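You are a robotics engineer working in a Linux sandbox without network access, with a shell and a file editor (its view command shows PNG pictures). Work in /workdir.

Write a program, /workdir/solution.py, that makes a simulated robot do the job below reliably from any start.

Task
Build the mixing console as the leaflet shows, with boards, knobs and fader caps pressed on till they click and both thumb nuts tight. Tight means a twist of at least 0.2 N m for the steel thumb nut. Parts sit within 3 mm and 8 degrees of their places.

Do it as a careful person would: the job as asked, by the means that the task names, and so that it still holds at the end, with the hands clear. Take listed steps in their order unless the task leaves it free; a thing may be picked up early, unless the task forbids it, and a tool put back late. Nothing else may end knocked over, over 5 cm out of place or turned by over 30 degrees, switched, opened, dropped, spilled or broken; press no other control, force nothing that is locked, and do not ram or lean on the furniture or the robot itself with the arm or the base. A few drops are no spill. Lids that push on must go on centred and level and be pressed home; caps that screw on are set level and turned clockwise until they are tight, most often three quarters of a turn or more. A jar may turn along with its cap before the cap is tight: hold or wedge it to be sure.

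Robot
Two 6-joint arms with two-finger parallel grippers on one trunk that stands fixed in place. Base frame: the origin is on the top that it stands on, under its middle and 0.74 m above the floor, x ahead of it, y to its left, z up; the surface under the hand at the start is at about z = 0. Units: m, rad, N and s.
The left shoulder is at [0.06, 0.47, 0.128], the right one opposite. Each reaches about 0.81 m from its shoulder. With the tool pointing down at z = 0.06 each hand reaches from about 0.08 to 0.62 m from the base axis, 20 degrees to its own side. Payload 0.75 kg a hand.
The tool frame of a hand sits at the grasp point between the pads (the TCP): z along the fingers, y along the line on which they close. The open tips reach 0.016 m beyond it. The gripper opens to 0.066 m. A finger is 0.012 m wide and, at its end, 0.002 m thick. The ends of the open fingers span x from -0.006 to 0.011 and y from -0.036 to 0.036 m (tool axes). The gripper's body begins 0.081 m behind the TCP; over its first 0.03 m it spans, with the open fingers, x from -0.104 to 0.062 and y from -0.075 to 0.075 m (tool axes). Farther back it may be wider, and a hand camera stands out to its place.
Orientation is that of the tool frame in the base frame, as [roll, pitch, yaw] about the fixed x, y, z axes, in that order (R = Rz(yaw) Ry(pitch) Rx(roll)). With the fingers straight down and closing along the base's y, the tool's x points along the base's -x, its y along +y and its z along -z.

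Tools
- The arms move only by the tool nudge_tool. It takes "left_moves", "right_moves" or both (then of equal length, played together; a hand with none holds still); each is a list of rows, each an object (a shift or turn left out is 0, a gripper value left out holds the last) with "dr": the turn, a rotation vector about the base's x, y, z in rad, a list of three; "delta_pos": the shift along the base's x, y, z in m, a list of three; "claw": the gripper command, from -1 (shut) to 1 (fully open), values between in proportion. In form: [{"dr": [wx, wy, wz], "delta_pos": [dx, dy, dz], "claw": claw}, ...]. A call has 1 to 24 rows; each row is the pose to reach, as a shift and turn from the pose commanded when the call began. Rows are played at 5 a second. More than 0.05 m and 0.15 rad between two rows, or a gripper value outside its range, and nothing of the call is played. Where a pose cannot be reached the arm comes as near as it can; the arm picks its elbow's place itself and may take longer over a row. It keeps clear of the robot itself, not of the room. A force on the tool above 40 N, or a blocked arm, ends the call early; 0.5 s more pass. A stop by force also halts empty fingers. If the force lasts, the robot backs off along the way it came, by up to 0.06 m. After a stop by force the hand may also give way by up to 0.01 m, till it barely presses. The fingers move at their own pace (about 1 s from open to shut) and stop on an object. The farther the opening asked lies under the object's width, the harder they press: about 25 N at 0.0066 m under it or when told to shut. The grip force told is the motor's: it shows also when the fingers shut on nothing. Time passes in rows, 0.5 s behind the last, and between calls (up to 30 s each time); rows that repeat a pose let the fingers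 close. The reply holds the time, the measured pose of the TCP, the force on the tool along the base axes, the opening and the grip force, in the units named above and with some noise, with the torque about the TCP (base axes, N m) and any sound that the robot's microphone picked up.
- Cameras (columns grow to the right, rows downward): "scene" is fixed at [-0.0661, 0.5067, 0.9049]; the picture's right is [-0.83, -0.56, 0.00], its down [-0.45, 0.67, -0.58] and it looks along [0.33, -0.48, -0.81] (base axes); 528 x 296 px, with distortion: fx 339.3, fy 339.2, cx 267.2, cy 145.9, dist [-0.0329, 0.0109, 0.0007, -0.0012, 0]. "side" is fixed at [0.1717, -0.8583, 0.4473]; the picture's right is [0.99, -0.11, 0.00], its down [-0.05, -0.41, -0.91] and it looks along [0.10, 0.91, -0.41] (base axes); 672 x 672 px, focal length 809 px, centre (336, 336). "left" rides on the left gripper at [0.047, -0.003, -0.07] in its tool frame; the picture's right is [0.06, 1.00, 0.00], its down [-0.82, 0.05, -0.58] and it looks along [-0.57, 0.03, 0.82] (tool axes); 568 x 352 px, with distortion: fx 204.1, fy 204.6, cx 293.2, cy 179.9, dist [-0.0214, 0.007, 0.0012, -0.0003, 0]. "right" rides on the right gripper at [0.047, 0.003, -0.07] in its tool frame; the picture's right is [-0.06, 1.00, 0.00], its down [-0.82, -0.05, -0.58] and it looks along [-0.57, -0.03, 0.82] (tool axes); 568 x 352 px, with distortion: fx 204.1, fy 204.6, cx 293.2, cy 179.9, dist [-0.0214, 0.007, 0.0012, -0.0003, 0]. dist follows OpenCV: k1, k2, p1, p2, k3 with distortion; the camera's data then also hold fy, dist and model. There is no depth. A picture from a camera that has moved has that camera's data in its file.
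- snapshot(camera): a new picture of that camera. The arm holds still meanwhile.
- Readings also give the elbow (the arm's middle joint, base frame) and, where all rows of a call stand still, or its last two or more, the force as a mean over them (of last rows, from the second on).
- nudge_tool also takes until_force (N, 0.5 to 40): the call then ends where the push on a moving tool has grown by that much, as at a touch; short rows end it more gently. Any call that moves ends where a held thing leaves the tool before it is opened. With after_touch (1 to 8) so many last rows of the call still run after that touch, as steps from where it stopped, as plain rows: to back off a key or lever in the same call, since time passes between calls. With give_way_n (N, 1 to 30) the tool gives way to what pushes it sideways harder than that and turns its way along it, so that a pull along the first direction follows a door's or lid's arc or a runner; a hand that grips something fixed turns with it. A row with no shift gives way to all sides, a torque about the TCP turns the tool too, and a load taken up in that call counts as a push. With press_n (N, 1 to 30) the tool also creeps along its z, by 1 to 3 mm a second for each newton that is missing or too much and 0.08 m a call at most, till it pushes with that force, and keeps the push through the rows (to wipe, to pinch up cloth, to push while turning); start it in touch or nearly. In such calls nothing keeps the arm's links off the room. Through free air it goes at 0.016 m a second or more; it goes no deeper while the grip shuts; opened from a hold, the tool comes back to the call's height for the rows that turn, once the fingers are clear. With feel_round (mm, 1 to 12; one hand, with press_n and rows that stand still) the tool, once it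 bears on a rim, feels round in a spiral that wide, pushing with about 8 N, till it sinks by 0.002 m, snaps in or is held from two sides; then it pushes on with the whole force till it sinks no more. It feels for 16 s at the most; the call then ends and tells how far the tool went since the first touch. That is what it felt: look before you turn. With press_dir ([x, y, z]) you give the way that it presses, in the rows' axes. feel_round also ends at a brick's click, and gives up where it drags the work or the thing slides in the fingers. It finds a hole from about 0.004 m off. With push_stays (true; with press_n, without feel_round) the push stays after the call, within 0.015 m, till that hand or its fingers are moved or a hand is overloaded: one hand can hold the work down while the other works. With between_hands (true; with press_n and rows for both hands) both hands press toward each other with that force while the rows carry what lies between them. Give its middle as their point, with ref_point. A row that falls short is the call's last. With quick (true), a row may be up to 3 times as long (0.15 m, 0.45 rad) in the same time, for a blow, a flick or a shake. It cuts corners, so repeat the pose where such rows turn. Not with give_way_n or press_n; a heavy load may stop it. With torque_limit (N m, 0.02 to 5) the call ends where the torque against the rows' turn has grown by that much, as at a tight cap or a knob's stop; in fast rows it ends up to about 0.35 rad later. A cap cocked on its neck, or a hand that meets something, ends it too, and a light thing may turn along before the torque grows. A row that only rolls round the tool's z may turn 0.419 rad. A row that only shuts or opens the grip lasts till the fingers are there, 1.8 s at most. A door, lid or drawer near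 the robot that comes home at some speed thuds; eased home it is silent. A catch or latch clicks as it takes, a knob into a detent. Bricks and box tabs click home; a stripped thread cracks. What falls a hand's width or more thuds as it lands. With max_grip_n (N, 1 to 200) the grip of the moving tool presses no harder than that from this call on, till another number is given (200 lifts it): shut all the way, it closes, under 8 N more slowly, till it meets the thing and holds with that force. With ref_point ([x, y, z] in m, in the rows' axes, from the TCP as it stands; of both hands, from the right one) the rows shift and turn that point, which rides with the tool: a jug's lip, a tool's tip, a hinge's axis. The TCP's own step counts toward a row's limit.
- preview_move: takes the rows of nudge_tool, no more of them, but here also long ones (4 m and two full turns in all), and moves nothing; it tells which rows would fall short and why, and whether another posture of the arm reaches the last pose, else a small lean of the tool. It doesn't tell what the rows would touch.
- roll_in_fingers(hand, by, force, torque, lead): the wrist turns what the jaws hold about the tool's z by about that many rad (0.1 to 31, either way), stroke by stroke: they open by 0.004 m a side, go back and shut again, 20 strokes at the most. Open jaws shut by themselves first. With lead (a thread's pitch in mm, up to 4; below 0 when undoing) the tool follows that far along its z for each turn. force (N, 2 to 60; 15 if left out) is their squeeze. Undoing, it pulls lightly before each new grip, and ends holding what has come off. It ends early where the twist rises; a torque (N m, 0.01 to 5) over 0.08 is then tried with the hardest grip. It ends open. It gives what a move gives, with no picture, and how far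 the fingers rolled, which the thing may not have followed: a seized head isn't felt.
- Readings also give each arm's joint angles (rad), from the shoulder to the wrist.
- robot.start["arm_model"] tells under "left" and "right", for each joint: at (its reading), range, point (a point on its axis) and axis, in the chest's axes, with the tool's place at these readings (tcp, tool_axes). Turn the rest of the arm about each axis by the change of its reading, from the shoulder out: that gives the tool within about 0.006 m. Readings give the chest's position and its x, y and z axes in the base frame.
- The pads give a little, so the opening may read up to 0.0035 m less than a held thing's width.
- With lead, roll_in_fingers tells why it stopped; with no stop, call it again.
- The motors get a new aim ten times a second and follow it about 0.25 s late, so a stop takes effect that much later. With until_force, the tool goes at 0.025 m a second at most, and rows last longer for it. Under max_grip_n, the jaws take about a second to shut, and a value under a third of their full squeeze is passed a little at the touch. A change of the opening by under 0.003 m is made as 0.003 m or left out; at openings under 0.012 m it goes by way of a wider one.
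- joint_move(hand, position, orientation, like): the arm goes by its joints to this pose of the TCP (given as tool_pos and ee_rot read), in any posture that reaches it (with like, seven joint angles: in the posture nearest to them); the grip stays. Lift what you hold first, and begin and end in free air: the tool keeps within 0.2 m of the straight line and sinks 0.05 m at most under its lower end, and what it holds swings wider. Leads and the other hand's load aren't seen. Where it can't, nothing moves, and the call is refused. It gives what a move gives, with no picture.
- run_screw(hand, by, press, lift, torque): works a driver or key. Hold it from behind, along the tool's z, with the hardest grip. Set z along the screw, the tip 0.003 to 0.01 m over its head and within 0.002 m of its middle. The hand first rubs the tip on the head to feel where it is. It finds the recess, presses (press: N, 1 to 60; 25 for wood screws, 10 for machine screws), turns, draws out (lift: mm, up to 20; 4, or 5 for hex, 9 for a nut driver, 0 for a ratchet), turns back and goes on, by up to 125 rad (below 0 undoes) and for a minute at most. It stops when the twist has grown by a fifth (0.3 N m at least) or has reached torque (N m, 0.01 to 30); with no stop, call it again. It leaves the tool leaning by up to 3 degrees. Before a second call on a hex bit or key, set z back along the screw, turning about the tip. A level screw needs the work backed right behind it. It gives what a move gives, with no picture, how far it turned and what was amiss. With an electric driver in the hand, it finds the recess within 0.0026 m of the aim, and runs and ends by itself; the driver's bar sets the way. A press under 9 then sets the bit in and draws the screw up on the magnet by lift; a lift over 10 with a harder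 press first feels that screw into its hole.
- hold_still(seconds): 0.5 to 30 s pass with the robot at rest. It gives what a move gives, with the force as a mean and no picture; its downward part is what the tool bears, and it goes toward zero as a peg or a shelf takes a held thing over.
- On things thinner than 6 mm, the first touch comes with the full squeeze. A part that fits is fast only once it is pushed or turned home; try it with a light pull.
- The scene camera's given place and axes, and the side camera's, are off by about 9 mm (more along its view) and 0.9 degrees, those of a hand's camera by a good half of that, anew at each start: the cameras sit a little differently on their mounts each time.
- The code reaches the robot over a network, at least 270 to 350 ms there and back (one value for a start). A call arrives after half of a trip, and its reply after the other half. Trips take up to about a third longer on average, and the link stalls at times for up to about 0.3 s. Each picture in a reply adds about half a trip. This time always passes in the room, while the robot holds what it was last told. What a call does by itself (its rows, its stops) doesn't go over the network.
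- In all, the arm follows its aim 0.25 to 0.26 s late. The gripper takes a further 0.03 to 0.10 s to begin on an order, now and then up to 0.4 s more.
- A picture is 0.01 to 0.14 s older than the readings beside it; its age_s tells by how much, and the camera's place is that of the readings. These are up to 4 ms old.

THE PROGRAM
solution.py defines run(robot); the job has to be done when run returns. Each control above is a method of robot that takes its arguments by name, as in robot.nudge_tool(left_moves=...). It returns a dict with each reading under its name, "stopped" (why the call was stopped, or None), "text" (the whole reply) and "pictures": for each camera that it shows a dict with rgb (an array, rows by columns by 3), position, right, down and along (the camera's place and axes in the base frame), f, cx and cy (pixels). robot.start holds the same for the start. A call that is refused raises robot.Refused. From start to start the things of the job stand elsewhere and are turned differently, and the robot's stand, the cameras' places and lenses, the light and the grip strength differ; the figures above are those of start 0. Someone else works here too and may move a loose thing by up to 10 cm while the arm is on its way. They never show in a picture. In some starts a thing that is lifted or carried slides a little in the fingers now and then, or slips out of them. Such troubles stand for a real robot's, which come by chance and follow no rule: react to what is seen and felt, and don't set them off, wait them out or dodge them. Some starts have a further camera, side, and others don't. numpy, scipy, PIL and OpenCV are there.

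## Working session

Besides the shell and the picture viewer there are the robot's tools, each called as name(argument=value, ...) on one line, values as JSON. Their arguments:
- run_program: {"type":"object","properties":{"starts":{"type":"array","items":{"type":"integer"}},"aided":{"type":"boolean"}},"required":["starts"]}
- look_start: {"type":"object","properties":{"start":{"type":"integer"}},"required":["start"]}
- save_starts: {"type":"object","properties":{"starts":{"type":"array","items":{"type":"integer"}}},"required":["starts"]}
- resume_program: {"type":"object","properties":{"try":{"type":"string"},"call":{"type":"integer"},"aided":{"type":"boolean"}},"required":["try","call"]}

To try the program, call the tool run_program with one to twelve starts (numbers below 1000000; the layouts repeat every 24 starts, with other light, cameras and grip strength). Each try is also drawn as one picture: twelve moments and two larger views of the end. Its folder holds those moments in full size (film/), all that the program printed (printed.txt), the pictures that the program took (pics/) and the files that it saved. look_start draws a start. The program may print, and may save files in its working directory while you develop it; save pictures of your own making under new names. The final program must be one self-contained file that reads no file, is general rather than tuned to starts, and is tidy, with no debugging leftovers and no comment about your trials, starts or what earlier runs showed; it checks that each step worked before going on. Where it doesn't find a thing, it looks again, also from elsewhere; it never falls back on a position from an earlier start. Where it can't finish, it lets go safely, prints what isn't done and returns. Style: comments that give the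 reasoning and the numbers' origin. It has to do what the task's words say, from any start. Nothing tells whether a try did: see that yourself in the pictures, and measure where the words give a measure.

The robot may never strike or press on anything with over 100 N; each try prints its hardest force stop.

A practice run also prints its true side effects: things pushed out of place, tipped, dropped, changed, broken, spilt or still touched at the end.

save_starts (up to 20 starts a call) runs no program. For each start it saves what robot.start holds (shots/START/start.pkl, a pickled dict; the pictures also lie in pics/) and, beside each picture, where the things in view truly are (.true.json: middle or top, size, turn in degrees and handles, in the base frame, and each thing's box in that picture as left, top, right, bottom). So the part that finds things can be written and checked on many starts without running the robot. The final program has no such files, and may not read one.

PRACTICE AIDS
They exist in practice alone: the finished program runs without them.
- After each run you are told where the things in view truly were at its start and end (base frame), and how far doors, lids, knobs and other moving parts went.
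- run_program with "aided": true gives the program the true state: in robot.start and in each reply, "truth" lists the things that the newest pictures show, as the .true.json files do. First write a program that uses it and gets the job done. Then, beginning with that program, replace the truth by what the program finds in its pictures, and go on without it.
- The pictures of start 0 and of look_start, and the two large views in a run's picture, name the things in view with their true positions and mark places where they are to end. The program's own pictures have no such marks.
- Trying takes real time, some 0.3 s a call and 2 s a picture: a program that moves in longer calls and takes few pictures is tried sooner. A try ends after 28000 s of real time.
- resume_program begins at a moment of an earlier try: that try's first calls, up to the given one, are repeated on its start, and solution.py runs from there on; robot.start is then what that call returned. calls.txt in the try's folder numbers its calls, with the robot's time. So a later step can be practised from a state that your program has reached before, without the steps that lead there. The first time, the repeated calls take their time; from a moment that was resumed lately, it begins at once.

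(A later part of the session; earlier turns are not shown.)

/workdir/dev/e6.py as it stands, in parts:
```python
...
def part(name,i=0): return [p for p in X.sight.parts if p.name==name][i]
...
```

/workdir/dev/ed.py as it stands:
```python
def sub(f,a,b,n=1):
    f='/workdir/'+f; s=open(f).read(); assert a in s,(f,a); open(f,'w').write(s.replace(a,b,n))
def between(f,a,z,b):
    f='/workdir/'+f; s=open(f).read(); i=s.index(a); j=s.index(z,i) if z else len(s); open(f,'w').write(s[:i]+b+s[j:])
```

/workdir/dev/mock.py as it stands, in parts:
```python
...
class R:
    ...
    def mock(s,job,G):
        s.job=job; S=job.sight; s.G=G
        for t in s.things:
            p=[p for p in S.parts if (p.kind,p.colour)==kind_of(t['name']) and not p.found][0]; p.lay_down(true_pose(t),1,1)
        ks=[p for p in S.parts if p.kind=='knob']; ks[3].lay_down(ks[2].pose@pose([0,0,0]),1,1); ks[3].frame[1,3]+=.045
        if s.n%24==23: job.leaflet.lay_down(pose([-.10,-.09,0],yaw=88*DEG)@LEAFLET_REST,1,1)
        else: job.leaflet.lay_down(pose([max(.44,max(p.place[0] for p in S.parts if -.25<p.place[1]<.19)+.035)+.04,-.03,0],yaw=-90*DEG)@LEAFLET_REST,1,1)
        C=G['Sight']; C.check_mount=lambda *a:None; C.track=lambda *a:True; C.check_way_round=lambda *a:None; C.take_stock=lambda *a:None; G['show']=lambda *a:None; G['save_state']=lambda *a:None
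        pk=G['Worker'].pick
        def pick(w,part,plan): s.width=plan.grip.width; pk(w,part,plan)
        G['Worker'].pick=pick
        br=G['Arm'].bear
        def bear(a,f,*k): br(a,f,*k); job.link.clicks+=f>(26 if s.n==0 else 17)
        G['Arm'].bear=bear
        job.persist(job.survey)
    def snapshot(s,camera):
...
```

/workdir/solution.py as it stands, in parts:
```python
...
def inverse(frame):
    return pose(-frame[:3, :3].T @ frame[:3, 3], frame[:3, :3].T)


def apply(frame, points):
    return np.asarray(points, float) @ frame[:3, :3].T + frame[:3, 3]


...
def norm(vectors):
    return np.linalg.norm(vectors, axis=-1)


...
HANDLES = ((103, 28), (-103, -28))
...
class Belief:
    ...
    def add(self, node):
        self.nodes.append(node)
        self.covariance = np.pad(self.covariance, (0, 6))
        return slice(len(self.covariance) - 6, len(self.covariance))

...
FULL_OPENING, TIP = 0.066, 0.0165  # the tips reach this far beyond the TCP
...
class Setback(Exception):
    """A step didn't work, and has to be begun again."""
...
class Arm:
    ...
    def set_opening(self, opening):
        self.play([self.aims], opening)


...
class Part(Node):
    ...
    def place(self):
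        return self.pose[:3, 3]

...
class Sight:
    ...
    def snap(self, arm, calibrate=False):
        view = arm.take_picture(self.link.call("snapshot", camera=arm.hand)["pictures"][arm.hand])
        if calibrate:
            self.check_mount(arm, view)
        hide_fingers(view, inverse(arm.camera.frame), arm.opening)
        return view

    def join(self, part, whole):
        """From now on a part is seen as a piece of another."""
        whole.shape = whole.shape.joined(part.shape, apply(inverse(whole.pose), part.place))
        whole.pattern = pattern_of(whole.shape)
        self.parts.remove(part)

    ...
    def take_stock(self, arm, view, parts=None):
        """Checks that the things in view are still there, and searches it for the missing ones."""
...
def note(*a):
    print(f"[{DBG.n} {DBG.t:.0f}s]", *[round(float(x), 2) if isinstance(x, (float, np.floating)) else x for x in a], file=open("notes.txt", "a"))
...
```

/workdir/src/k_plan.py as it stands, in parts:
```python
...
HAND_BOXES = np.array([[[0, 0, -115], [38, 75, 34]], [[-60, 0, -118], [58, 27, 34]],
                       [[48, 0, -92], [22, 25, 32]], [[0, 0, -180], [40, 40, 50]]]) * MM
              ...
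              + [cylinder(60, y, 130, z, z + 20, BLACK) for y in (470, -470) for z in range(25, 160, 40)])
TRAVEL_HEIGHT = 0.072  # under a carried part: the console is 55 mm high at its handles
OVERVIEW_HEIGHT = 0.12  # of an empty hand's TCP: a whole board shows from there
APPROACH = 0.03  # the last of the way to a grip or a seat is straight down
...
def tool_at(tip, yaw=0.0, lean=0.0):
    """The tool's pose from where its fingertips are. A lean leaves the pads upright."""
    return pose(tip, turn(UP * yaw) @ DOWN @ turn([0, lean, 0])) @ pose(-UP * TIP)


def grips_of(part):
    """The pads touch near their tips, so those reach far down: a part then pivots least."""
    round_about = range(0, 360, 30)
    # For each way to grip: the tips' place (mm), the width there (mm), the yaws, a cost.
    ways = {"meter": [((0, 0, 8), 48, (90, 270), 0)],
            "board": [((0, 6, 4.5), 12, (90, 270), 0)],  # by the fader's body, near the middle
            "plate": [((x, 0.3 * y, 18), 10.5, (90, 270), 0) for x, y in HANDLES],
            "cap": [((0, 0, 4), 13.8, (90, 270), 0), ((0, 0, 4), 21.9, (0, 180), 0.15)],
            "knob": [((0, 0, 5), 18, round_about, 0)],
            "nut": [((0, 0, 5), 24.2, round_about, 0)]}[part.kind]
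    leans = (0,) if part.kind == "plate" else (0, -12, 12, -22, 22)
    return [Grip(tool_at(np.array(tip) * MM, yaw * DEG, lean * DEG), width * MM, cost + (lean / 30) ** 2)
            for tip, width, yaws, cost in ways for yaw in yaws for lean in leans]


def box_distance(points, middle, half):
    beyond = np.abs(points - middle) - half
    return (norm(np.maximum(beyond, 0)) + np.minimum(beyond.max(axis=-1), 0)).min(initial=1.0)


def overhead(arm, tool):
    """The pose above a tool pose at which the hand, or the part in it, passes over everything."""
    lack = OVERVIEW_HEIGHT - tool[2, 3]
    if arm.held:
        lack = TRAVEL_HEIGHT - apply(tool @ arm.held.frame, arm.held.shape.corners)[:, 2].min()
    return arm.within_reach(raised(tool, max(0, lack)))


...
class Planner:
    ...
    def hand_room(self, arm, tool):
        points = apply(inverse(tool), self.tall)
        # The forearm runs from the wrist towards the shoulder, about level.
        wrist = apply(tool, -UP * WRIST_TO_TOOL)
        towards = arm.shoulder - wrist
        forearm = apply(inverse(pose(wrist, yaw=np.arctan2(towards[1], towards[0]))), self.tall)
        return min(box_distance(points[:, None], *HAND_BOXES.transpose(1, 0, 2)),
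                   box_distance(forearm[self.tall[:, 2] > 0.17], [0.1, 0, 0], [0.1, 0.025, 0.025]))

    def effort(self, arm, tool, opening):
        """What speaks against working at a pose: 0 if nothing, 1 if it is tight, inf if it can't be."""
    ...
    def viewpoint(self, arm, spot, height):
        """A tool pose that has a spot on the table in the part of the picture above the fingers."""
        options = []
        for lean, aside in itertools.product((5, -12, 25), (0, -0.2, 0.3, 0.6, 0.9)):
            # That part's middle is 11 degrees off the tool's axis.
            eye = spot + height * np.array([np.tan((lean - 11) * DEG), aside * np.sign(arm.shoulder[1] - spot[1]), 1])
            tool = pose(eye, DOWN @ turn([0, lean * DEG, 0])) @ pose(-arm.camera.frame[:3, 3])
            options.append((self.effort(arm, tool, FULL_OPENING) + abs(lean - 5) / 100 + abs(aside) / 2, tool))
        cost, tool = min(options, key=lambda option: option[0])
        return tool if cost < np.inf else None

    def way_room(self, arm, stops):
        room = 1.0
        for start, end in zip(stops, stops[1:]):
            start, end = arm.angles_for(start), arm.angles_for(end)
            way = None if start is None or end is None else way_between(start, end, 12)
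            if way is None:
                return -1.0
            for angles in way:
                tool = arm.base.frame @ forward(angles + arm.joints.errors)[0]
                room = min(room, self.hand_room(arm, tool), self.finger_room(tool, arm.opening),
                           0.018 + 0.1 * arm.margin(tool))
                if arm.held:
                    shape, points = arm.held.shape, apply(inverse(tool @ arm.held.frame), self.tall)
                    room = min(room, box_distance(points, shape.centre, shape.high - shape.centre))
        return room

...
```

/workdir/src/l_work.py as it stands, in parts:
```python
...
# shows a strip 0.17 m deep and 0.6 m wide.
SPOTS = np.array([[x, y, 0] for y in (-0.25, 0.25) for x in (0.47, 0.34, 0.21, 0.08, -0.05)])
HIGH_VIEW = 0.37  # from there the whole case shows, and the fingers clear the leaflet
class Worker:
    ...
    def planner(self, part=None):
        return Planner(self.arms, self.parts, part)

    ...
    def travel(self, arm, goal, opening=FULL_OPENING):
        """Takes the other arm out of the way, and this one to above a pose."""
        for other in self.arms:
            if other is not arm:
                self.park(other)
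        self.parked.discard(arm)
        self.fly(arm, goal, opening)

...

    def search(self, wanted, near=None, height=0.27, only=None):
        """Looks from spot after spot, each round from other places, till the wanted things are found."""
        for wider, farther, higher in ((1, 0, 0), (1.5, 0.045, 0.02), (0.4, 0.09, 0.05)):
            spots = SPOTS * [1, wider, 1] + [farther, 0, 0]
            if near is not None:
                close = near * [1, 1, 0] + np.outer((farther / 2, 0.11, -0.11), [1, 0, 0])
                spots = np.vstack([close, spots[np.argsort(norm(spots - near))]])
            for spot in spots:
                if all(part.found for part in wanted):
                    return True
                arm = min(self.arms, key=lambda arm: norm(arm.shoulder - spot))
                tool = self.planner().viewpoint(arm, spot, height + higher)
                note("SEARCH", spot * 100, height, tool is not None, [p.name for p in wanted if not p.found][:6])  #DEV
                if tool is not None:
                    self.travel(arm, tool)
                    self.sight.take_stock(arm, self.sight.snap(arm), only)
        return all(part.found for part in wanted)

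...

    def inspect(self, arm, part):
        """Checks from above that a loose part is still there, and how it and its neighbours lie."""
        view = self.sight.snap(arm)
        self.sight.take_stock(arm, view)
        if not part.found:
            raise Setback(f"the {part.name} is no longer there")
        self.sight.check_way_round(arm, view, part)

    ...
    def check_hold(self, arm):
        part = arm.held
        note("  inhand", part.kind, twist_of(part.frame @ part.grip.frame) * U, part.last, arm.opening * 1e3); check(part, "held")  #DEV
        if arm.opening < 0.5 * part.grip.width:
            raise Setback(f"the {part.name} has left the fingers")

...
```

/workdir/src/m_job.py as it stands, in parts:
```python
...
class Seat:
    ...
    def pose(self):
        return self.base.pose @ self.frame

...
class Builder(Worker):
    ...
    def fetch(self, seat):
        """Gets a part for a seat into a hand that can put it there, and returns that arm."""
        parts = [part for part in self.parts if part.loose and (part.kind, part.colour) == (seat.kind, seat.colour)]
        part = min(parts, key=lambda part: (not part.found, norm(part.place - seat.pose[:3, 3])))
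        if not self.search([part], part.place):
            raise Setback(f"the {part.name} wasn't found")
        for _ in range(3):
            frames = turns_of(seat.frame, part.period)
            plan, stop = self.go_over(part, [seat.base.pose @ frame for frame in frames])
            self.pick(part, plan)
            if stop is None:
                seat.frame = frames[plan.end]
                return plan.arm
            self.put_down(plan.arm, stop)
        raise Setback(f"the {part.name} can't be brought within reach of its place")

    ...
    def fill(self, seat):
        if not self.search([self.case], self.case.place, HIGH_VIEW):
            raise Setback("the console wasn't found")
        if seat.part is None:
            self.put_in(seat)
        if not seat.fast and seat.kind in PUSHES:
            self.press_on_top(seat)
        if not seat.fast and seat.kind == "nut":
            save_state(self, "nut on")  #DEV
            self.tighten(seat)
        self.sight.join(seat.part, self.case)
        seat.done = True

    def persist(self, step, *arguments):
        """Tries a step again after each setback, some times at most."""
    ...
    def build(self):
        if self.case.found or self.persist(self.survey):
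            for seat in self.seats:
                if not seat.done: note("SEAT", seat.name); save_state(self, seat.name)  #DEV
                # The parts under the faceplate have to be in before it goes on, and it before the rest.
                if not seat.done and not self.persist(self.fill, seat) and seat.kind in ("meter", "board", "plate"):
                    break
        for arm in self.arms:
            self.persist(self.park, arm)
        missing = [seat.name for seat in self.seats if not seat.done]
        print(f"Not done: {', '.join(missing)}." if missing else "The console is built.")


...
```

```bash
cd /workdir/dev; python3 - <<'E'
from ed import *
sub('src/k_plan.py','''            "plate": [((x, 0.3 * y, 18), 10.5, (90, 270), 0) for x, y in HANDLES],
''','''            # At a handle's inner end the plate's weight has no lever to pivot it between the pads.
            "plate": [((x, 0.07 * y, 18), 10.5, (90, 270), 0) for x, y in HANDLES],
''')
sub('src/k_plan.py','''TRAVEL_HEIGHT = 0.072  # under a carried part: the console is 55 mm high at its handles
''','''HAND_CORNERS = np.array([middle + half * signs for middle, half in HAND_BOXES
                         for signs in itertools.product((1, -1), repeat=3)])
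SIDE_LIMIT = 0.59  # beyond the feet there may be a wall, or other people's things
TRAVEL_HEIGHT = 0.068  # under a carried part: the console is 55 mm high at its handles
''')
sub('src/k_plan.py','''        lack = TRAVEL_HEIGHT - apply(tool @ arm.held.frame, arm.held.shape.corners)[:, 2].min()
''','''        shape = arm.held.shape  # a long part dips if it pivots
        lack = TRAVEL_HEIGHT + 0.13 * shape.radius - apply(tool @ arm.held.frame, shape.corners)[:, 2].min()
''')
sub('src/k_plan.py','''[0.1, 0, 0], [0.1, 0.025, 0.025]))
''','''[0.1, 0, 0], [0.1, 0.025, 0.025]),
                   SIDE_LIMIT - np.abs(apply(tool, HAND_CORNERS)[:, 1]).max())
''')
sub('src/k_plan.py','''                    shape, points = arm.held.shape, apply(inverse(tool @ arm.held.frame), self.tall)
                    room = min(room, box_distance(points, shape.centre, shape.high - shape.centre))
''','''                    shape, frame = arm.held.shape, tool @ arm.held.frame
                    room = min(room, box_distance(apply(inverse(frame), self.tall), shape.centre, shape.high - shape.centre),
                               SIDE_LIMIT - np.abs(apply(frame, shape.corners)[:, 1]).max())
''')
sub('src/k_plan.py','(0, -0.2, 0.3, 0.6, 0.9)):','(0, -0.25, 0.25, -0.5, 0.5)):')
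sub('src/k_plan.py','''            options.append((self.effort(arm, tool, FULL_OPENING) + abs(lean - 5) / 100 + abs(aside) / 2, tool))
        cost, tool = min(options, key=lambda option: option[0])
''','''            if norm((tool[:3, 3] - arm.shoulder)[:2]) > 0.18:  # nearer to its shoulder the arm swings wildly
                options.append((self.effort(arm, tool, FULL_OPENING) + abs(lean - 5) / 100 + abs(aside) / 2, tool))
        cost, tool = min(options, key=lambda option: option[0], default=(np.inf, None))
''')
sub('src/l_work.py','for x in (0.47, 0.34, 0.21, 0.08, -0.05)])','for x in np.linspace(0.49, -0.05, 7)])')
between('src/l_work.py','    def search(self','    def inspect','''    def search(self, wanted, near=None, height=0.27, only=None, rounds=3):
        """Looks from spot after spot, each round from other places, till the wanted things are found."""
        for wider, farther, higher in ((1, 0, 0), (1.4, 0.045, 0.02), (0.4, 0.02, 0.05))[:rounds]:
            spots = SPOTS * [1, wider, 1] + [farther, 0, 0]
            if near is not None:
                close = near * [1, 1, 0] + np.outer(np.add((0, 0.09, -0.09), farther), [1, 0, 0])
                spots = np.vstack([close, spots[np.argsort(norm(spots - near))]])
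            for spot in spots:
                if all(part.found for part in wanted):
                    return True
                arm = min(self.arms, key=lambda arm: norm(arm.shoulder - spot))
                tool = self.planner().viewpoint(arm, spot, height + higher)
                note("SEARCH", spot * 100, height, tool is not None, [p.name for p in wanted if not p.found][:6])  #DEV
                if tool is not None:
                    self.travel(arm, tool)
                    self.sight.take_stock(arm, self.sight.snap(arm), only)
        return all(part.found for part in wanted)

    def find_case(self):
        for arm in self.arms:
            self.sight.take_stock(arm, self.sight.snap(arm, calibrate=True), [self.case])
        # Till the leaflet is found the hands stay higher than it is, or over the case.
        if not self.search([self.case], np.array([0.3, 0, 0]), HIGH_VIEW, [self.case]):
            raise Setback("the case wasn't found")
        # Seen with the hand turned two ways, the case tells each arm's errors.
        for arm in sorted(self.arms, key=lambda arm: norm(arm.tool.pose[:3, 3] - self.case.place)):
            side = np.sign(arm.shoulder[1])
            for yaw, opening in ((0, 0.04), (-1.2 * side, FULL_OPENING)):
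                self.travel(arm, tool_at(self.case.place + [0.02, 0.07 * side, 0.14], yaw), opening)
                self.sight.take_stock(arm, self.sight.snap(arm, calibrate=True), [self.case])

    def survey(self):
        """One look round. What it misses is searched for when it is needed."""
        self.search([self.leaflet], apply(self.case.pose, [0.01, 0.2, 0]), HIGH_VIEW, [self.case, self.leaflet], 1)
        self.search(self.parts[2:], rounds=1)

''')
sub('src/l_work.py','''            part = arm.held
            if part and arm.opening''','''            part = arm.held
            if part:
                arm.set_opening(0)
            if part and arm.opening''')
sub('src/m_job.py','if not self.search([part], part.place):','if not self.search([part], part.place if part.place.any() else None):')
sub('src/m_job.py','if self.case.found or self.persist(self.survey):','''if self.case.found or self.persist(self.find_case) and self.persist(self.survey):  #DEV
#REL        if self.persist(self.find_case) and self.persist(self.survey):''')
sub('src/m_job.py','''        self.sight.join(seat.part, self.case)
''','''        if not seat.fast and seat.kind not in ("meter", "plate"):
            raise Setback(f"the {seat.name} isn't fast")
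        self.sight.join(seat.part, self.case)
''')
sub('dev/mock.py','job.persist(job.survey)','job.persist(job.find_case); job.parts[2].found=False; job.search(job.parts[2:3],rounds=int(os.environ.get("R",1))); job.parts[2].found=True')
E
cat > ../mkrel <<'E'
#!/bin/bash
# clean build
cd /workdir; cat src/[a-y]_*.py | grep -v '#DEV$' | sed 's/^#REL//' > solution.py; python3 -m py_compile solution.py; wc -l solution.py
E
chmod +x ../mkrel; cd ..; ./mk; time R=3 ./mockall; grep -h SEARCH /tmp/m_start7/notes.txt | awk '{print $(NF-1)}' | tr '\n' ' ' | sed 's/True/T/g; s/False/-/g'
```

```text
0 ok [782 [rb, n] r4 | 1 ok [568 [] r5 | 2 ok [566 [] r3 | 3 ok [573 [] r5 | 4 ok [612 [rb, n] r8 | 5 ok [604 [rb, n] r4 | 6 ok [594 [n] r7 | 7 ok [566 [] r4 | 8 ok [578 [] r8 | 9 ok [620 [rb, n] r10 | 10 ok [575 [] r5 | 11 ok [566 [] r4 | 12 ok [585 [n] r2 | 13 ok [569 [] r6 | 14 ok [569 [] r4 | 15 ok [566 [] r4 | 16 ok [576 [] r8 | 17 ok [570 [] r3 | 18 ok [564 [] r4 | 19 ok [605 [rb, n] r5 | 20 ok [601 [n] r10 | 21 ok [572 [] r4 | 22 ok [573 [] r7 | 23 ok [578 [] r7 | 

T T T T T T T T T T T T T T T T T T T T T T T T T T T T T T T T T T T T T T T T T T 
real	4m59.516s
user	9m23.324s
sys	0m2.403s
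```

run_program(starts=[48,49,51,52,54,55,56,58,59,60,67,143], aided=true)

```text
start 48: the program ran to its end; ended at 1587 s after 809 calls; force stops 0; side effects: none; picture: runs/018_start48/film.png
truly, at the start (base frame, m): console case middle [0.295, 0.031, 0.024], turned -97.0 degrees; needle meter middle [0.39, -0.338, 0.011], turned -68.0 degrees; faceplate middle [0.261, 0.339, 0.014], turned -94.0 degrees; red channel board middle [0.18, -0.215, 0.016], turned -94.0 degrees; yellow channel board middle [0.26, -0.153, 0.016], turned -86.0 degrees; green channel board middle [0.251, -0.271, 0.016], turned -92.0 degrees; blue channel board middle [0.287, -0.371, 0.016], turned -57.0 degrees; steel thumb nut middle [0.454, -0.157, 0.007], turned -115.0 degrees; steel thumb nut middle [0.424, -0.269, 0.007], turned -77.0 degrees; red fader cap middle [0.393, -0.194, 0.007], turned -95.0 degrees; console knob middle [0.42, 0.183, 0.009], turned -91.0 degrees; yellow fader cap middle [0.445, -0.208, 0.007], turned -75.0 degrees; console knob middle [0.416, 0.376, 0.009], turned -76.0 degrees; green fader cap middle [0.438, -0.075, 0.007], turned -92.0 degrees; console knob middle [0.417, 0.224, 0.009], turned -103.0 degrees; blue fader cap middle [0.371, -0.157, 0.007], turned -106.0 degrees
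truly, at the end (base frame, m): console case middle [0.295, 0.031, 0.024], turned -96.0 degrees; needle meter middle [0.352, 0.025, 0.017], turned -97.0 degrees; faceplate middle [0.294, 0.032, 0.042], turned -96.0 degrees; red channel board middle [0.283, 0.093, 0.028], turned -97.0 degrees; yellow channel board middle [0.279, 0.053, 0.028], turned -97.0 degrees; green channel board middle [0.274, 0.013, 0.028], turned -97.0 degrees; blue channel board middle [0.27, -0.026, 0.028], turned -97.0 degrees; steel thumb nut middle [0.226, -0.062, 0.037], turned -175.0 degrees; steel thumb nut middle [0.363, 0.124, 0.037], turned -75.0 degrees; red fader cap middle [0.262, 0.095, 0.039], turned -97.0 degrees; console knob middle [0.315, 0.089, 0.041], turned -104.0 degrees; yellow fader cap middle [0.257, 0.056, 0.039], turned -97.0 degrees; console knob middle [0.302, -0.03, 0.041], turned -140.0 degrees; green fader cap middle [0.253, 0.016, 0.039], turned -98.0 degrees; console knob middle [0.311, 0.049, 0.041], turned -129.0 degrees; blue fader cap middle [0.248, -0.024, 0.039], turned -97.0 degrees
Setback: the meter doesn't go in.
Setback: the yellow board isn't under the hand.
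The console is built.

start 49: the program ran to its end; ended at 362 s after 186 calls; force stops 0; side effects: none; picture: runs/018_start49/film.png
truly, at the start (base frame, m): console case middle [0.259, -0.019, 0.024], turned -83.0 degrees; needle meter middle [0.38, -0.384, 0.011], turned -82.0 degrees; faceplate middle [0.242, 0.285, 0.014], turned -73.0 degrees; red channel board middle [0.258, -0.247, 0.016], turned -93.0 degrees; yellow channel board middle [0.25, -0.195, 0.016], turned -90.0 degrees; green channel board middle [0.219, -0.318, 0.016], turned -72.0 degrees; blue channel board middle [0.243, -0.394, 0.016], turned -101.0 degrees; steel thumb nut middle [0.409, -0.11, 0.007], turned -105.0 degrees; steel thumb nut middle [0.393, -0.273, 0.007], turned -86.0 degrees; red fader cap middle [0.419, -0.172, 0.007], turned -112.0 degrees; console knob middle [0.457, 0.193, 0.009], turned -114.0 degrees; yellow fader cap middle [0.429, -0.209, 0.007], turned -93.0 degrees; console knob middle [0.484, 0.331, 0.009], turned -55.0 degrees; green fader cap middle [0.338, -0.193, 0.007], turned -110.0 degrees; console knob middle [0.397, 0.147, 0.009], turned -60.0 degrees; blue fader cap middle [0.319, -0.318, 0.007], turned -83.0 degrees
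truly, at the end (base frame, m): console case middle [0.259, -0.019, 0.024], turned -83.0 degrees; needle meter middle [0.317, -0.011, 0.017], turned -83.0 degrees; faceplate middle [0.242, 0.285, 0.014], turned -73.0 degrees; red channel board middle [0.234, 0.039, 0.028], turned -83.0 degrees; yellow channel board middle [0.239, -0.001, 0.028], turned -83.0 degrees; green channel board middle [0.244, -0.041, 0.028], turned -83.0 degrees; blue channel board middle [0.248, -0.08, 0.028], turned -83.0 degrees; steel thumb nut middle [0.409, -0.11, 0.007], turned -105.0 degrees; steel thumb nut middle [0.393, -0.273, 0.007], turned -86.0 degrees; red fader cap middle [0.419, -0.172, 0.007], turned -112.0 degrees; console knob middle [0.457, 0.193, 0.009], turned -114.0 degrees; yellow fader cap middle [0.429, -0.209, 0.007], turned -93.0 degrees; console knob middle [0.484, 0.331, 0.009], turned -55.0 degrees; green fader cap middle [0.338, -0.193, 0.007], turned -110.0 degrees; console knob middle [0.397, 0.147, 0.009], turned -60.0 degrees; blue fader cap middle [0.319, -0.318, 0.007], turned -83.0 degrees
Setback: the left arm stopped: stopped in row 6 (left hand): the arm was blocked (upper arm on something outside); the commanded pose is now the measured one.
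Setback: the left arm stopped: stopped in row 4 (left hand): the arm was blocked (upper arm on something outside); the commanded pose is now the measured one.
Setback: the left arm stopped: stopped in row 4 (left hand): the arm was blocked (upper arm on something outside); the commanded pose is now the measured one.
Setback: the left arm stopped: stopped in row 4 (left hand): the arm was blocked (upper arm on something outside); the commanded pose is now the measured one.
Setback: the left arm stopped: stopped in row 4 (left hand): the arm was blocked (upper arm on something outside); the commanded pose is now the measured one.
Setback: the left arm stopped: stopped in row 4 (left hand): the arm was blocked (upper arm on something outside); the commanded pose is now the measured one.
Not done: faceplate, front thumb nut, rear thumb nut, red board's knob, yellow board's knob, green board's knob, blue board's knob, red fader cap, yellow fader cap, green fader cap, blue fader cap.

start 51: the program ran to its end; ended at 1286 s after 665 calls; force stops 0; side effects: none; picture: runs/018_start51/film.png
truly, at the start (base frame, m): console case middle [0.242, -0.011, 0.024], turned -91.0 degrees; needle meter middle [0.398, -0.374, 0.011], turned -94.0 degrees; faceplate middle [0.277, 0.298, 0.014], turned -92.0 degrees; red channel board middle [0.226, -0.25, 0.016], turned -96.0 degrees; yellow channel board middle [0.264, -0.181, 0.016], turned -86.0 degrees; green channel board middle [0.229, -0.317, 0.016], turned -85.0 degrees; blue channel board middle [0.224, -0.414, 0.016], turned -113.0 degrees; steel thumb nut middle [0.403, -0.224, 0.007], turned -79.0 degrees; steel thumb nut middle [0.425, -0.295, 0.007], turned -79.0 degrees; red fader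 cap middle [0.4, -0.144, 0.007], turned -59.0 degrees; console knob middle [0.358, 0.077, 0.009], turned -119.0 degrees; yellow fader cap middle [0.316, -0.235, 0.007], turned -52.0 degrees; console knob middle [0.417, 0.324, 0.009], turned -75.0 degrees; green fader cap middle [0.413, -0.183, 0.007], turned -90.0 degrees; console knob middle [0.411, 0.161, 0.009], turned -114.0 degrees; blue fader cap middle [0.318, -0.324, 0.007], turned -76.0 degrees
truly, at the end (base frame, m): console case middle [0.241, -0.01, 0.024], turned -90.0 degrees; needle meter middle [0.299, -0.01, 0.017], turned -90.0 degrees; faceplate middle [0.24, -0.01, 0.042], turned -90.0 degrees; red channel board middle [0.223, 0.05, 0.028], turned -90.0 degrees; yellow channel board middle [0.223, 0.01, 0.028], turned -90.0 degrees; green channel board middle [0.223, -0.03, 0.028], turned -90.0 degrees; blue channel board middle [0.223, -0.07, 0.028], turned -90.0 degrees; steel thumb nut middle [0.182, -0.11, 0.037], turned -67.0 degrees; steel thumb nut middle [0.3, 0.089, 0.037], turned -99.0 degrees; red fader cap middle [0.201, 0.05, 0.039], turned -90.0 degrees; console knob middle [0.255, 0.05, 0.041], turned -137.0 degrees; yellow fader cap middle [0.201, 0.01, 0.039], turned -90.0 degrees; console knob middle [0.255, -0.07, 0.041], turned -132.0 degrees; green fader cap middle [0.201, -0.03, 0.039], turned -90.0 degrees; console knob middle [0.255, 0.01, 0.041], turned -135.0 degrees; blue fader cap middle [0.201, -0.07, 0.039], turned -91.0 degrees
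The console is built.

start 52: the program ran to its end; ended at 403 s after 199 calls; force stops 0; side effects: none; picture: runs/018_start52/film.png
truly, at the start (base frame, m): console case middle [0.295, 0.036, 0.024], turned -93.0 degrees; needle meter middle [0.435, -0.332, 0.011], turned -74.0 degrees; faceplate middle [0.267, 0.368, 0.014], turned -93.0 degrees; red channel board middle [0.256, -0.206, 0.016], turned -83.0 degrees; yellow channel board middle [0.243, -0.14, 0.016], turned -88.0 degrees; green channel board middle [0.253, -0.282, 0.016], turned -90.0 degrees; blue channel board middle [0.147, -0.364, 0.016], turned -90.0 degrees; steel thumb nut middle [0.43, -0.047, 0.007], turned -98.0 degrees; steel thumb nut middle [0.435, -0.159, 0.007], turned -72.0 degrees; red fader cap middle [0.419, -0.115, 0.007], turned -95.0 degrees; console knob middle [0.445, 0.205, 0.009], turned -57.0 degrees; yellow fader cap middle [0.376, -0.263, 0.007], turned -123.0 degrees; console knob middle [0.535, 0.334, 0.009], turned -84.0 degrees; green fader cap middle [0.349, -0.135, 0.007], turned -82.0 degrees; console knob middle [0.458, 0.306, 0.009], turned -91.0 degrees; blue fader cap middle [0.356, -0.227, 0.007], turned -84.0 degrees
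truly, at the end (base frame, m): console case middle [0.295, 0.036, 0.024], turned -93.0 degrees; needle meter middle [0.352, 0.033, 0.017], turned -93.0 degrees; faceplate middle [0.267, 0.368, 0.014], turned -93.0 degrees; red channel board middle [0.28, 0.097, 0.028], turned -93.0 degrees; yellow channel board middle [0.278, 0.057, 0.028], turned -93.0 degrees; green channel board middle [0.276, 0.017, 0.028], turned -93.0 degrees; blue channel board middle [0.147, -0.364, 0.016], turned -90.0 degrees; steel thumb nut middle [0.43, -0.047, 0.007], turned -98.0 degrees; steel thumb nut middle [0.435, -0.159, 0.007], turned -72.0 degrees; red fader cap middle [0.419, -0.115, 0.007], turned -95.0 degrees; console knob middle [0.445, 0.205, 0.009], turned -57.0 degrees; yellow fader cap middle [0.376, -0.263, 0.007], turned -123.0 degrees; console knob middle [0.535, 0.334, 0.009], turned -84.0 degrees; green fader cap middle [0.349, -0.135, 0.007], turned -82.0 degrees; console knob middle [0.458, 0.306, 0.009], turned -91.0 degrees; blue fader cap middle [0.356, -0.227, 0.007], turned -84.0 degrees
Setback: the green board isn't under the hand.
Setback: the green board is no longer there.
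Setback: the fingers didn't get the blue board.
Setback: a way is out of the right arm's reach.
Setback: a way is out of the right arm's reach.
Setback: a way is out of the right arm's reach.

start 54: the program ran to its end; ended at 444 s after 203 calls; force stops 0; side effects: none; picture: runs/018_start54/film.png
truly, at the start (base frame, m): console case middle [0.323, 0.03, 0.024], turned -91.0 degrees; needle meter middle [0.345, -0.373, 0.011], turned -97.0 degrees; faceplate middle [0.268, 0.343, 0.014], turned -94.0 degrees; red channel board middle [0.14, -0.073, 0.016], turned -65.0 degrees; yellow channel board middle [0.194, -0.173, 0.016], turned -84.0 degrees; green channel board middle [0.251, -0.268, 0.016], turned -74.0 degrees; blue channel board middle [0.163, -0.368, 0.016], turned -93.0 degrees; steel thumb nut middle [0.39, -0.172, 0.007], turned -110.0 degrees; steel thumb nut middle [0.392, -0.256, 0.007], turned -100.0 degrees; red fader cap middle [0.283, -0.19, 0.007], turned -92.0 degrees; console knob middle [0.451, 0.208, 0.009], turned -59.0 degrees; yellow fader cap middle [0.338, -0.3, 0.007], turned -118.0 degrees; console knob middle [0.52, 0.29, 0.009], turned -96.0 degrees; green fader cap middle [0.317, -0.145, 0.007], turned -94.0 degrees; console knob middle [0.39, 0.222, 0.009], turned -96.0 degrees; blue fader cap middle [0.342, -0.18, 0.007], turned -99.0 degrees
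truly, at the end (base frame, m): console case middle [0.323, 0.03, 0.024], turned -91.0 degrees; needle meter middle [0.381, 0.029, 0.017], turned -91.0 degrees; faceplate middle [0.268, 0.343, 0.014], turned -94.0 degrees; red channel board middle [0.307, 0.091, 0.028], turned -91.0 degrees; yellow channel board middle [0.306, 0.051, 0.028], turned -91.0 degrees; green channel board middle [0.305, 0.011, 0.028], turned -91.0 degrees; blue channel board middle [0.163, -0.368, 0.016], turned -93.0 degrees; steel thumb nut middle [0.39, -0.172, 0.007], turned -110.0 degrees; steel thumb nut middle [0.392, -0.256, 0.007], turned -100.0 degrees; red fader cap middle [0.283, -0.19, 0.007], turned -92.0 degrees; console knob middle [0.451, 0.208, 0.009], turned -59.0 degrees; yellow fader cap middle [0.338, -0.3, 0.007], turned -118.0 degrees; console knob middle [0.52, 0.29, 0.009], turned -96.0 degrees; green fader cap middle [0.317, -0.145, 0.007], turned -94.0 degrees; console knob middle [0.39, 0.222, 0.009], turned -96.0 degrees; blue fader cap middle [0.342, -0.18, 0.007], turned -99.0 degrees
Setback: the fingers didn't get the blue board.
Setback: the fingers didn't get the blue board.
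Setback: the fingers didn't get the blue board.
Setback: a way is out of the right arm's reach.
Setback: a way is out of the right arm's reach.
Setback: a way is out of the right arm's reach.

start 55: the program ran to its end; ended at 90 s after 38 calls; force stops 0; side effects: none; picture: runs/018_start55/film.png
truly, at the start (base frame, m): console case middle [0.27, -0.005, 0.024], turned -87.0 degrees; needle meter middle [0.466, -0.386, 0.011], turned -113.0 degrees; faceplate middle [0.246, 0.305, 0.014], turned -104.0 degrees; red channel board middle [0.116, -0.179, 0.016], turned -87.0 degrees; yellow channel board middle [0.251, -0.239, 0.016], turned -103.0 degrees; green channel board middle [0.186, -0.321, 0.016], turned -87.0 degrees; blue channel board middle [0.238, -0.432, 0.016], turned -100.0 degrees; steel thumb nut middle [0.393, -0.194, 0.007], turned -82.0 degrees; steel thumb nut middle [0.393, -0.312, 0.007], turned -107.0 degrees; red fader cap middle [0.384, -0.252, 0.007], turned -77.0 degrees; console knob middle [0.462, 0.135, 0.009], turned -98.0 degrees; yellow fader cap middle [0.31, -0.332, 0.007], turned -96.0 degrees; console knob middle [0.465, 0.293, 0.009], turned -102.0 degrees; green fader cap middle [0.343, -0.188, 0.007], turned -103.0 degrees; console knob middle [0.399, 0.223, 0.009], turned -126.0 degrees; blue fader cap middle [0.277, -0.172, 0.007], turned -65.0 degrees
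truly, at the end (base frame, m): console case middle [0.27, -0.005, 0.024], turned -87.0 degrees; needle meter middle [0.466, -0.386, 0.011], turned -113.0 degrees; faceplate middle [0.246, 0.305, 0.014], turned -104.0 degrees; red channel board middle [0.116, -0.179, 0.016], turned -87.0 degrees; yellow channel board middle [0.251, -0.239, 0.016], turned -103.0 degrees; green channel board middle [0.186, -0.321, 0.016], turned -87.0 degrees; blue channel board middle [0.238, -0.432, 0.016], turned -100.0 degrees; steel thumb nut middle [0.393, -0.194, 0.007], turned -82.0 degrees; steel thumb nut middle [0.393, -0.312, 0.007], turned -107.0 degrees; red fader cap middle [0.384, -0.252, 0.007], turned -77.0 degrees; console knob middle [0.462, 0.135, 0.009], turned -98.0 degrees; yellow fader cap middle [0.31, -0.332, 0.007], turned -96.0 degrees; console knob middle [0.465, 0.293, 0.009], turned -102.0 degrees; green fader cap middle [0.343, -0.188, 0.007], turned -103.0 degrees; console knob middle [0.399, 0.223, 0.009], turned -126.0 degrees; blue fader cap middle [0.277, -0.172, 0.007], turned -65.0 degrees
Setback: no arm can take the meter to its place.
Setback: no arm can take the meter to its place.
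Setback: no arm can take the meter to its place.
Setback: no arm can take the meter to its place.
Setback: no arm can take the meter to its place.
Setback: no arm can take the meter to its place.
Not done: meter, red board, yellow board, green board, blue board, faceplate, front thumb nut, rear thumb nut, red board's knob, yellow board's knob, green board's knob, blue board's knob, red fader cap, yellow fader cap, green fader cap, blue fader cap.

start 56: the program ran to its end; ended at 1305 s after 638 calls; force stops 0; side effects: none; picture: runs/018_start56/film.png
truly, at the start (base frame, m): console case middle [0.238, 0.037, 0.024], turned -95.0 degrees; needle meter middle [0.452, -0.347, 0.011], turned -84.0 degrees; faceplate middle [0.261, 0.349, 0.014], turned -99.0 degrees; red channel board middle [0.195, -0.213, 0.016], turned -95.0 degrees; yellow channel board middle [0.212, -0.155, 0.016], turned -95.0 degrees; green channel board middle [0.18, -0.271, 0.016], turned -87.0 degrees; blue channel board middle [0.26, -0.377, 0.016], turned -94.0 degrees; steel thumb nut middle [0.401, -0.099, 0.007], turned -105.0 degrees; steel thumb nut middle [0.4, -0.253, 0.007], turned -69.0 degrees; red fader cap middle [0.43, -0.187, 0.007], turned -105.0 degrees; console knob middle [0.395, 0.172, 0.009], turned -60.0 degrees; yellow fader cap middle [0.238, -0.318, 0.007], turned -56.0 degrees; console knob middle [0.517, 0.329, 0.009], turned -59.0 degrees; green fader cap middle [0.309, -0.139, 0.007], turned -101.0 degrees; console knob middle [0.435, 0.305, 0.009], turned -94.0 degrees; blue fader cap middle [0.353, -0.133, 0.007], turned -117.0 degrees
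truly, at the end (base frame, m): console case middle [0.238, 0.037, 0.024], turned -95.0 degrees; needle meter middle [0.296, 0.032, 0.017], turned -95.0 degrees; faceplate middle [0.238, 0.037, 0.042], turned -95.0 degrees; red channel board middle [0.226, 0.098, 0.028], turned -95.0 degrees; yellow channel board middle [0.222, 0.058, 0.028], turned -95.0 degrees; green channel board middle [0.218, 0.018, 0.028], turned -95.0 degrees; blue channel board middle [0.215, -0.021, 0.028], turned -95.0 degrees; steel thumb nut middle [0.171, -0.058, 0.037], turned -106.0 degrees; steel thumb nut middle [0.305, 0.131, 0.037], turned -29.0 degrees; red fader cap middle [0.204, 0.1, 0.039], turned -96.0 degrees; console knob middle [0.258, 0.095, 0.041], turned -77.0 degrees; yellow fader cap middle [0.2, 0.06, 0.039], turned -95.0 degrees; console knob middle [0.246, -0.024, 0.041], turned -106.0 degrees; green fader cap middle [0.196, 0.02, 0.039], turned -95.0 degrees; console knob middle [0.25, 0.015, 0.041], turned -124.0 degrees; blue fader cap middle [0.193, -0.019, 0.039], turned -95.0 degrees
The console is built.

start 58: the program ran to its end; ended at 1359 s after 685 calls; force stops 0; side effects: none; picture: runs/018_start58/film.png
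truly, at the start (base frame, m): console case middle [0.265, 0.037, 0.024], turned -88.0 degrees; needle meter middle [0.354, -0.335, 0.011], turned -94.0 degrees; faceplate middle [0.24, 0.348, 0.014], turned -108.0 degrees; red channel board middle [0.237, -0.204, 0.016], turned -95.0 degrees; yellow channel board middle [0.261, -0.136, 0.016], turned -92.0 degrees; green channel board middle [0.216, -0.277, 0.016], turned -95.0 degrees; blue channel board middle [0.193, -0.367, 0.016], turned -73.0 degrees; steel thumb nut middle [0.422, -0.177, 0.007], turned -87.0 degrees; steel thumb nut middle [0.404, -0.278, 0.007], turned -70.0 degrees; red fader cap middle [0.401, -0.061, 0.007], turned -53.0 degrees; console knob middle [0.409, 0.228, 0.009], turned -107.0 degrees; yellow fader cap middle [0.33, -0.192, 0.007], turned -66.0 degrees; console knob middle [0.405, 0.378, 0.009], turned -57.0 degrees; green fader cap middle [0.357, -0.154, 0.007], turned -89.0 degrees; console knob middle [0.447, 0.306, 0.009], turned -115.0 degrees; blue fader cap middle [0.3, -0.273, 0.007], turned -92.0 degrees
truly, at the end (base frame, m): console case middle [0.264, 0.038, 0.024], turned -88.0 degrees; needle meter middle [0.322, 0.04, 0.017], turned -88.0 degrees; faceplate middle [0.263, 0.038, 0.042], turned -88.0 degrees; red channel board middle [0.244, 0.097, 0.028], turned -87.0 degrees; yellow channel board middle [0.245, 0.057, 0.028], turned -88.0 degrees; green channel board middle [0.247, 0.017, 0.028], turned -88.0 degrees; blue channel board middle [0.248, -0.023, 0.028], turned -88.0 degrees; steel thumb nut middle [0.21, -0.064, 0.037], turned -128.0 degrees; steel thumb nut middle [0.318, 0.14, 0.037], turned -30.0 degrees; red fader cap middle [0.222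, 0.096, 0.039], turned -88.0 degrees; console knob middle [0.276, 0.098, 0.041], turned -136.0 degrees; yellow fader cap middle [0.223, 0.056, 0.039], turned -87.0 degrees; console knob middle [0.28, -0.022, 0.041], turned -119.0 degrees; green fader cap middle [0.225, 0.016, 0.039], turned -88.0 degrees; console knob middle [0.279, 0.018, 0.041], turned -147.0 degrees; blue fader cap middle [0.226, -0.024, 0.039], turned -87.0 degrees
The console is built.

start 59: the program ran to its end; ended at 457 s after 217 calls; force stops 0; side effects: none; picture: runs/018_start59/film.png
truly, at the start (base frame, m): console case middle [0.296, 0.024, 0.024], turned -91.0 degrees; needle meter middle [0.41, -0.299, 0.011], turned -67.0 degrees; faceplate middle [0.24, 0.341, 0.014], turned -107.0 degrees; red channel board middle [0.232, -0.214, 0.016], turned -89.0 degrees; yellow channel board middle [0.244, -0.158, 0.016], turned -88.0 degrees; green channel board middle [0.241, -0.28, 0.016], turned -85.0 degrees; blue channel board middle [0.177, -0.37, 0.016], turned -104.0 degrees; steel thumb nut middle [0.469, -0.151, 0.007], turned -80.0 degrees; steel thumb nut middle [0.42, -0.149, 0.007], turned -114.0 degrees; red fader cap middle [0.409, -0.205, 0.007], turned -114.0 degrees; console knob middle [0.429, 0.225, 0.009], turned -58.0 degrees; yellow fader cap middle [0.359, -0.274, 0.007], turned -84.0 degrees; console knob middle [0.436, 0.353, 0.009], turned -115.0 degrees; green fader cap middle [0.346, -0.151, 0.007], turned -76.0 degrees; console knob middle [0.402, 0.27, 0.009], turned -92.0 degrees; blue fader cap middle [0.339, -0.22, 0.007], turned -58.0 degrees
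truly, at the end (base frame, m): console case middle [0.296, 0.024, 0.024], turned -91.0 degrees; needle meter middle [0.354, 0.023, 0.017], turned -91.0 degrees; faceplate middle [0.24, 0.341, 0.014], turned -107.0 degrees; red channel board middle [0.279, 0.085, 0.028], turned -92.0 degrees; yellow channel board middle [0.278, 0.045, 0.028], turned -91.0 degrees; green channel board middle [0.277, 0.005, 0.028], turned -91.0 degrees; blue channel board middle [0.177, -0.37, 0.016], turned -104.0 degrees; steel thumb nut middle [0.469, -0.151, 0.007], turned -80.0 degrees; steel thumb nut middle [0.42, -0.149, 0.007], turned -114.0 degrees; red fader cap middle [0.409, -0.205, 0.007], turned -114.0 degrees; console knob middle [0.429, 0.225, 0.009], turned -58.0 degrees; yellow fader cap middle [0.359, -0.274, 0.007], turned -84.0 degrees; console knob middle [0.436, 0.353, 0.009], turned -115.0 degrees; green fader cap middle [0.346, -0.151, 0.007], turned -76.0 degrees; console knob middle [0.402, 0.27, 0.009], turned -92.0 degrees; blue fader cap middle [0.339, -0.22, 0.007], turned -58.0 degrees
Setback: the fingers didn't get the blue board.
Setback: the fingers didn't get the blue board.
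Setback: the fingers didn't get the blue board.
Setback: a way is out of the right arm's reach.
Setback: a way is out of the right arm's reach.
Setback: a way is out of the right arm's reach.

start 60: the program ran to its end; ended at 1372 s after 694 calls; force stops 0; side effects: none; picture: runs/018_start60/film.png
truly, at the start (base frame, m): console case middle [0.303, 0.037, 0.024], turned -82.0 degrees; needle meter middle [0.452, -0.325, 0.011], turned -107.0 degrees; faceplate middle [0.25, 0.348, 0.014], turned -88.0 degrees; red channel board middle [0.232, -0.206, 0.016], turned -89.0 degrees; yellow channel board middle [0.114, -0.043, 0.016], turned -108.0 degrees; green channel board middle [0.213, -0.262, 0.016], turned -91.0 degrees; blue channel board middle [0.174, -0.368, 0.016], turned -95.0 degrees; steel thumb nut middle [0.429, -0.178, 0.007], turned -68.0 degrees; steel thumb nut middle [0.463, -0.228, 0.007], turned -62.0 degrees; red fader cap middle [0.263, -0.147, 0.007], turned -95.0 degrees; console knob middle [0.461, 0.189, 0.009], turned -82.0 degrees; yellow fader cap middle [0.34, -0.283, 0.007], turned -117.0 degrees; console knob middle [0.418, 0.4, 0.009], turned -66.0 degrees; green fader cap middle [0.361, -0.137, 0.007], turned -117.0 degrees; console knob middle [0.432, 0.256, 0.009], turned -78.0 degrees; blue fader cap middle [0.35, -0.209, 0.007], turned -87.0 degrees
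truly, at the end (base frame, m): console case middle [0.302, 0.037, 0.024], turned -81.0 degrees; needle meter middle [0.359, 0.046, 0.017], turned -81.0 degrees; faceplate middle [0.302, 0.038, 0.042], turned -81.0 degrees; red channel board middle [0.275, 0.094, 0.028], turned -81.0 degrees; yellow channel board middle [0.281, 0.054, 0.028], turned -81.0 degrees; green channel board middle [0.287, 0.015, 0.028], turned -81.0 degrees; blue channel board middle [0.293, -0.025, 0.028], turned -81.0 degrees; steel thumb nut middle [0.26, -0.07, 0.037], turned -131.0 degrees; steel thumb nut middle [0.344, 0.145, 0.037], turned -52.0 degrees; red fader cap middle [0.253, 0.091, 0.039], turned -82.0 degrees; console knob middle [0.307, 0.099, 0.041], turned -96.0 degrees; yellow fader cap middle [0.26, 0.051, 0.039], turned -82.0 degrees; console knob middle [0.325, -0.02, 0.041], turned -127.0 degrees; green fader cap middle [0.266, 0.012, 0.039], turned -82.0 degrees; console knob middle [0.313, 0.059, 0.041], turned -97.0 degrees; blue fader cap middle [0.272, -0.028, 0.039], turned -81.0 degrees
The console is built.

start 67: the program ran to its end; ended at 1314 s after 683 calls; force stops 0; side effects: none; picture: runs/018_start67/film.png
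truly, at the start (base frame, m): console case middle [0.291, 0.038, 0.024], turned -95.0 degrees; needle meter middle [0.35, -0.343, 0.011], turned -68.0 degrees; faceplate middle [0.266, 0.332, 0.014], turned -102.0 degrees; red channel board middle [0.248, -0.2, 0.016], turned -91.0 degrees; yellow channel board middle [0.25, -0.145, 0.016], turned -90.0 degrees; green channel board middle [0.234, -0.258, 0.016], turned -92.0 degrees; blue channel board middle [0.151, -0.332, 0.016], turned -97.0 degrees; steel thumb nut middle [0.423, -0.178, 0.007], turned -100.0 degrees; steel thumb nut middle [0.42, -0.273, 0.007], turned -103.0 degrees; red fader cap middle [0.424, -0.139, 0.007], turned -82.0 degrees; console knob middle [0.468, 0.156, 0.009], turned -105.0 degrees; yellow fader cap middle [0.251, -0.307, 0.007], turned -96.0 degrees; console knob middle [0.481, 0.288, 0.009], turned -65.0 degrees; green fader cap middle [0.363, -0.178, 0.007], turned -107.0 degrees; console knob middle [0.492, 0.243, 0.009], turned -117.0 degrees; blue fader cap middle [0.346, -0.248, 0.007], turned -119.0 degrees
truly, at the end (base frame, m): console case middle [0.291, 0.038, 0.024], turned -95.0 degrees; needle meter middle [0.349, 0.034, 0.017], turned -95.0 degrees; faceplate middle [0.29, 0.039, 0.042], turned -95.0 degrees; red channel board middle [0.278, 0.1, 0.028], turned -94.0 degrees; yellow channel board middle [0.275, 0.06, 0.028], turned -95.0 degrees; green channel board middle [0.271, 0.02, 0.028], turned -95.0 degrees; blue channel board middle [0.268, -0.02, 0.028], turned -95.0 degrees; steel thumb nut middle [0.224, -0.056, 0.037], turned -118.0 degrees; steel thumb nut middle [0.357, 0.133, 0.037], turned -118.0 degrees; red fader cap middle [0.256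, 0.101, 0.039], turned -95.0 degrees; console knob middle [0.31, 0.097, 0.041], turned -138.0 degrees; yellow fader cap middle [0.253, 0.062, 0.039], turned -96.0 degrees; console knob middle [0.303, 0.017, 0.041], turned -115.0 degrees; green fader cap middle [0.249, 0.022, 0.039], turned -95.0 degrees; console knob middle [0.306, 0.057, 0.041], turned -148.0 degrees; blue fader cap middle [0.246, -0.018, 0.039], turned -95.0 degrees
The console is built.

start 143: the program ran to its end; ended at 1462 s after 727 calls; force stops 0; side effects: none; picture: runs/018_start143/film.png
truly, at the start (base frame, m): console case middle [0.218, 0.017, 0.024], turned 96.0 degrees; needle meter middle [0.007, 0.243, 0.011], turned 67.0 degrees; faceplate middle [0.217, -0.297, 0.014], turned 94.0 degrees; red channel board middle [0.208, 0.264, 0.016], turned 98.0 degrees; yellow channel board middle [0.205, 0.198, 0.016], turned 86.0 degrees; green channel board middle [0.201, 0.324, 0.016], turned 87.0 degrees; blue channel board middle [0.234, 0.416, 0.016], turned 85.0 degrees; steel thumb nut middle [0.012, 0.135, 0.007], turned 62.0 degrees; steel thumb nut middle [-0.053, 0.237, 0.007], turned 67.0 degrees; red fader cap middle [0.066, 0.182, 0.007], turned 85.0 degrees; console knob middle [-0.018, -0.107, 0.009], turned 71.0 degrees; yellow fader cap middle [0.072, 0.339, 0.007], turned 96.0 degrees; console knob middle [0.065, -0.323, 0.009], turned 82.0 degrees; green fader cap middle [0.063, 0.22, 0.007], turned 112.0 degrees; console knob middle [0.055, -0.152, 0.009], turned 67.0 degrees; blue fader cap middle [0.065, 0.272, 0.007], turned 65.0 degrees
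truly, at the end (base frame, m): console case middle [0.215, 0.018, 0.024], turned 96.0 degrees; needle meter middle [0.157, 0.012, 0.017], turned 96.0 degrees; faceplate middle [0.214, 0.018, 0.042], turned 96.0 degrees; red channel board middle [0.239, -0.039, 0.028], turned 96.0 degrees; yellow channel board middle [0.235, 0.0, 0.028], turned 96.0 degrees; green channel board middle [0.231, 0.04, 0.028], turned 96.0 degrees; blue channel board middle [0.227, 0.08, 0.028], turned 96.0 degrees; steel thumb nut middle [0.263, 0.124, 0.037], turned 69.0 degrees; steel thumb nut middle [0.168, -0.087, 0.037], turned 30.0 degrees; red fader cap middle [0.261, -0.037, 0.039], turned 96.0 degrees; console knob middle [0.203, -0.003, 0.041], turned 48.0 degrees; yellow fader cap middle [0.257, 0.003, 0.039], turned -84.0 degrees; console knob middle [0.195, 0.077, 0.041], turned -56.0 degrees; green fader cap middle [0.253, 0.042, 0.039], turned 96.0 degrees; console knob middle [0.208, -0.043, 0.041], turned 51.0 degrees; blue fader cap middle [0.249, 0.082, 0.039], turned 95.0 degrees
Setback: the red board isn't under the hand.
The console is built.
```

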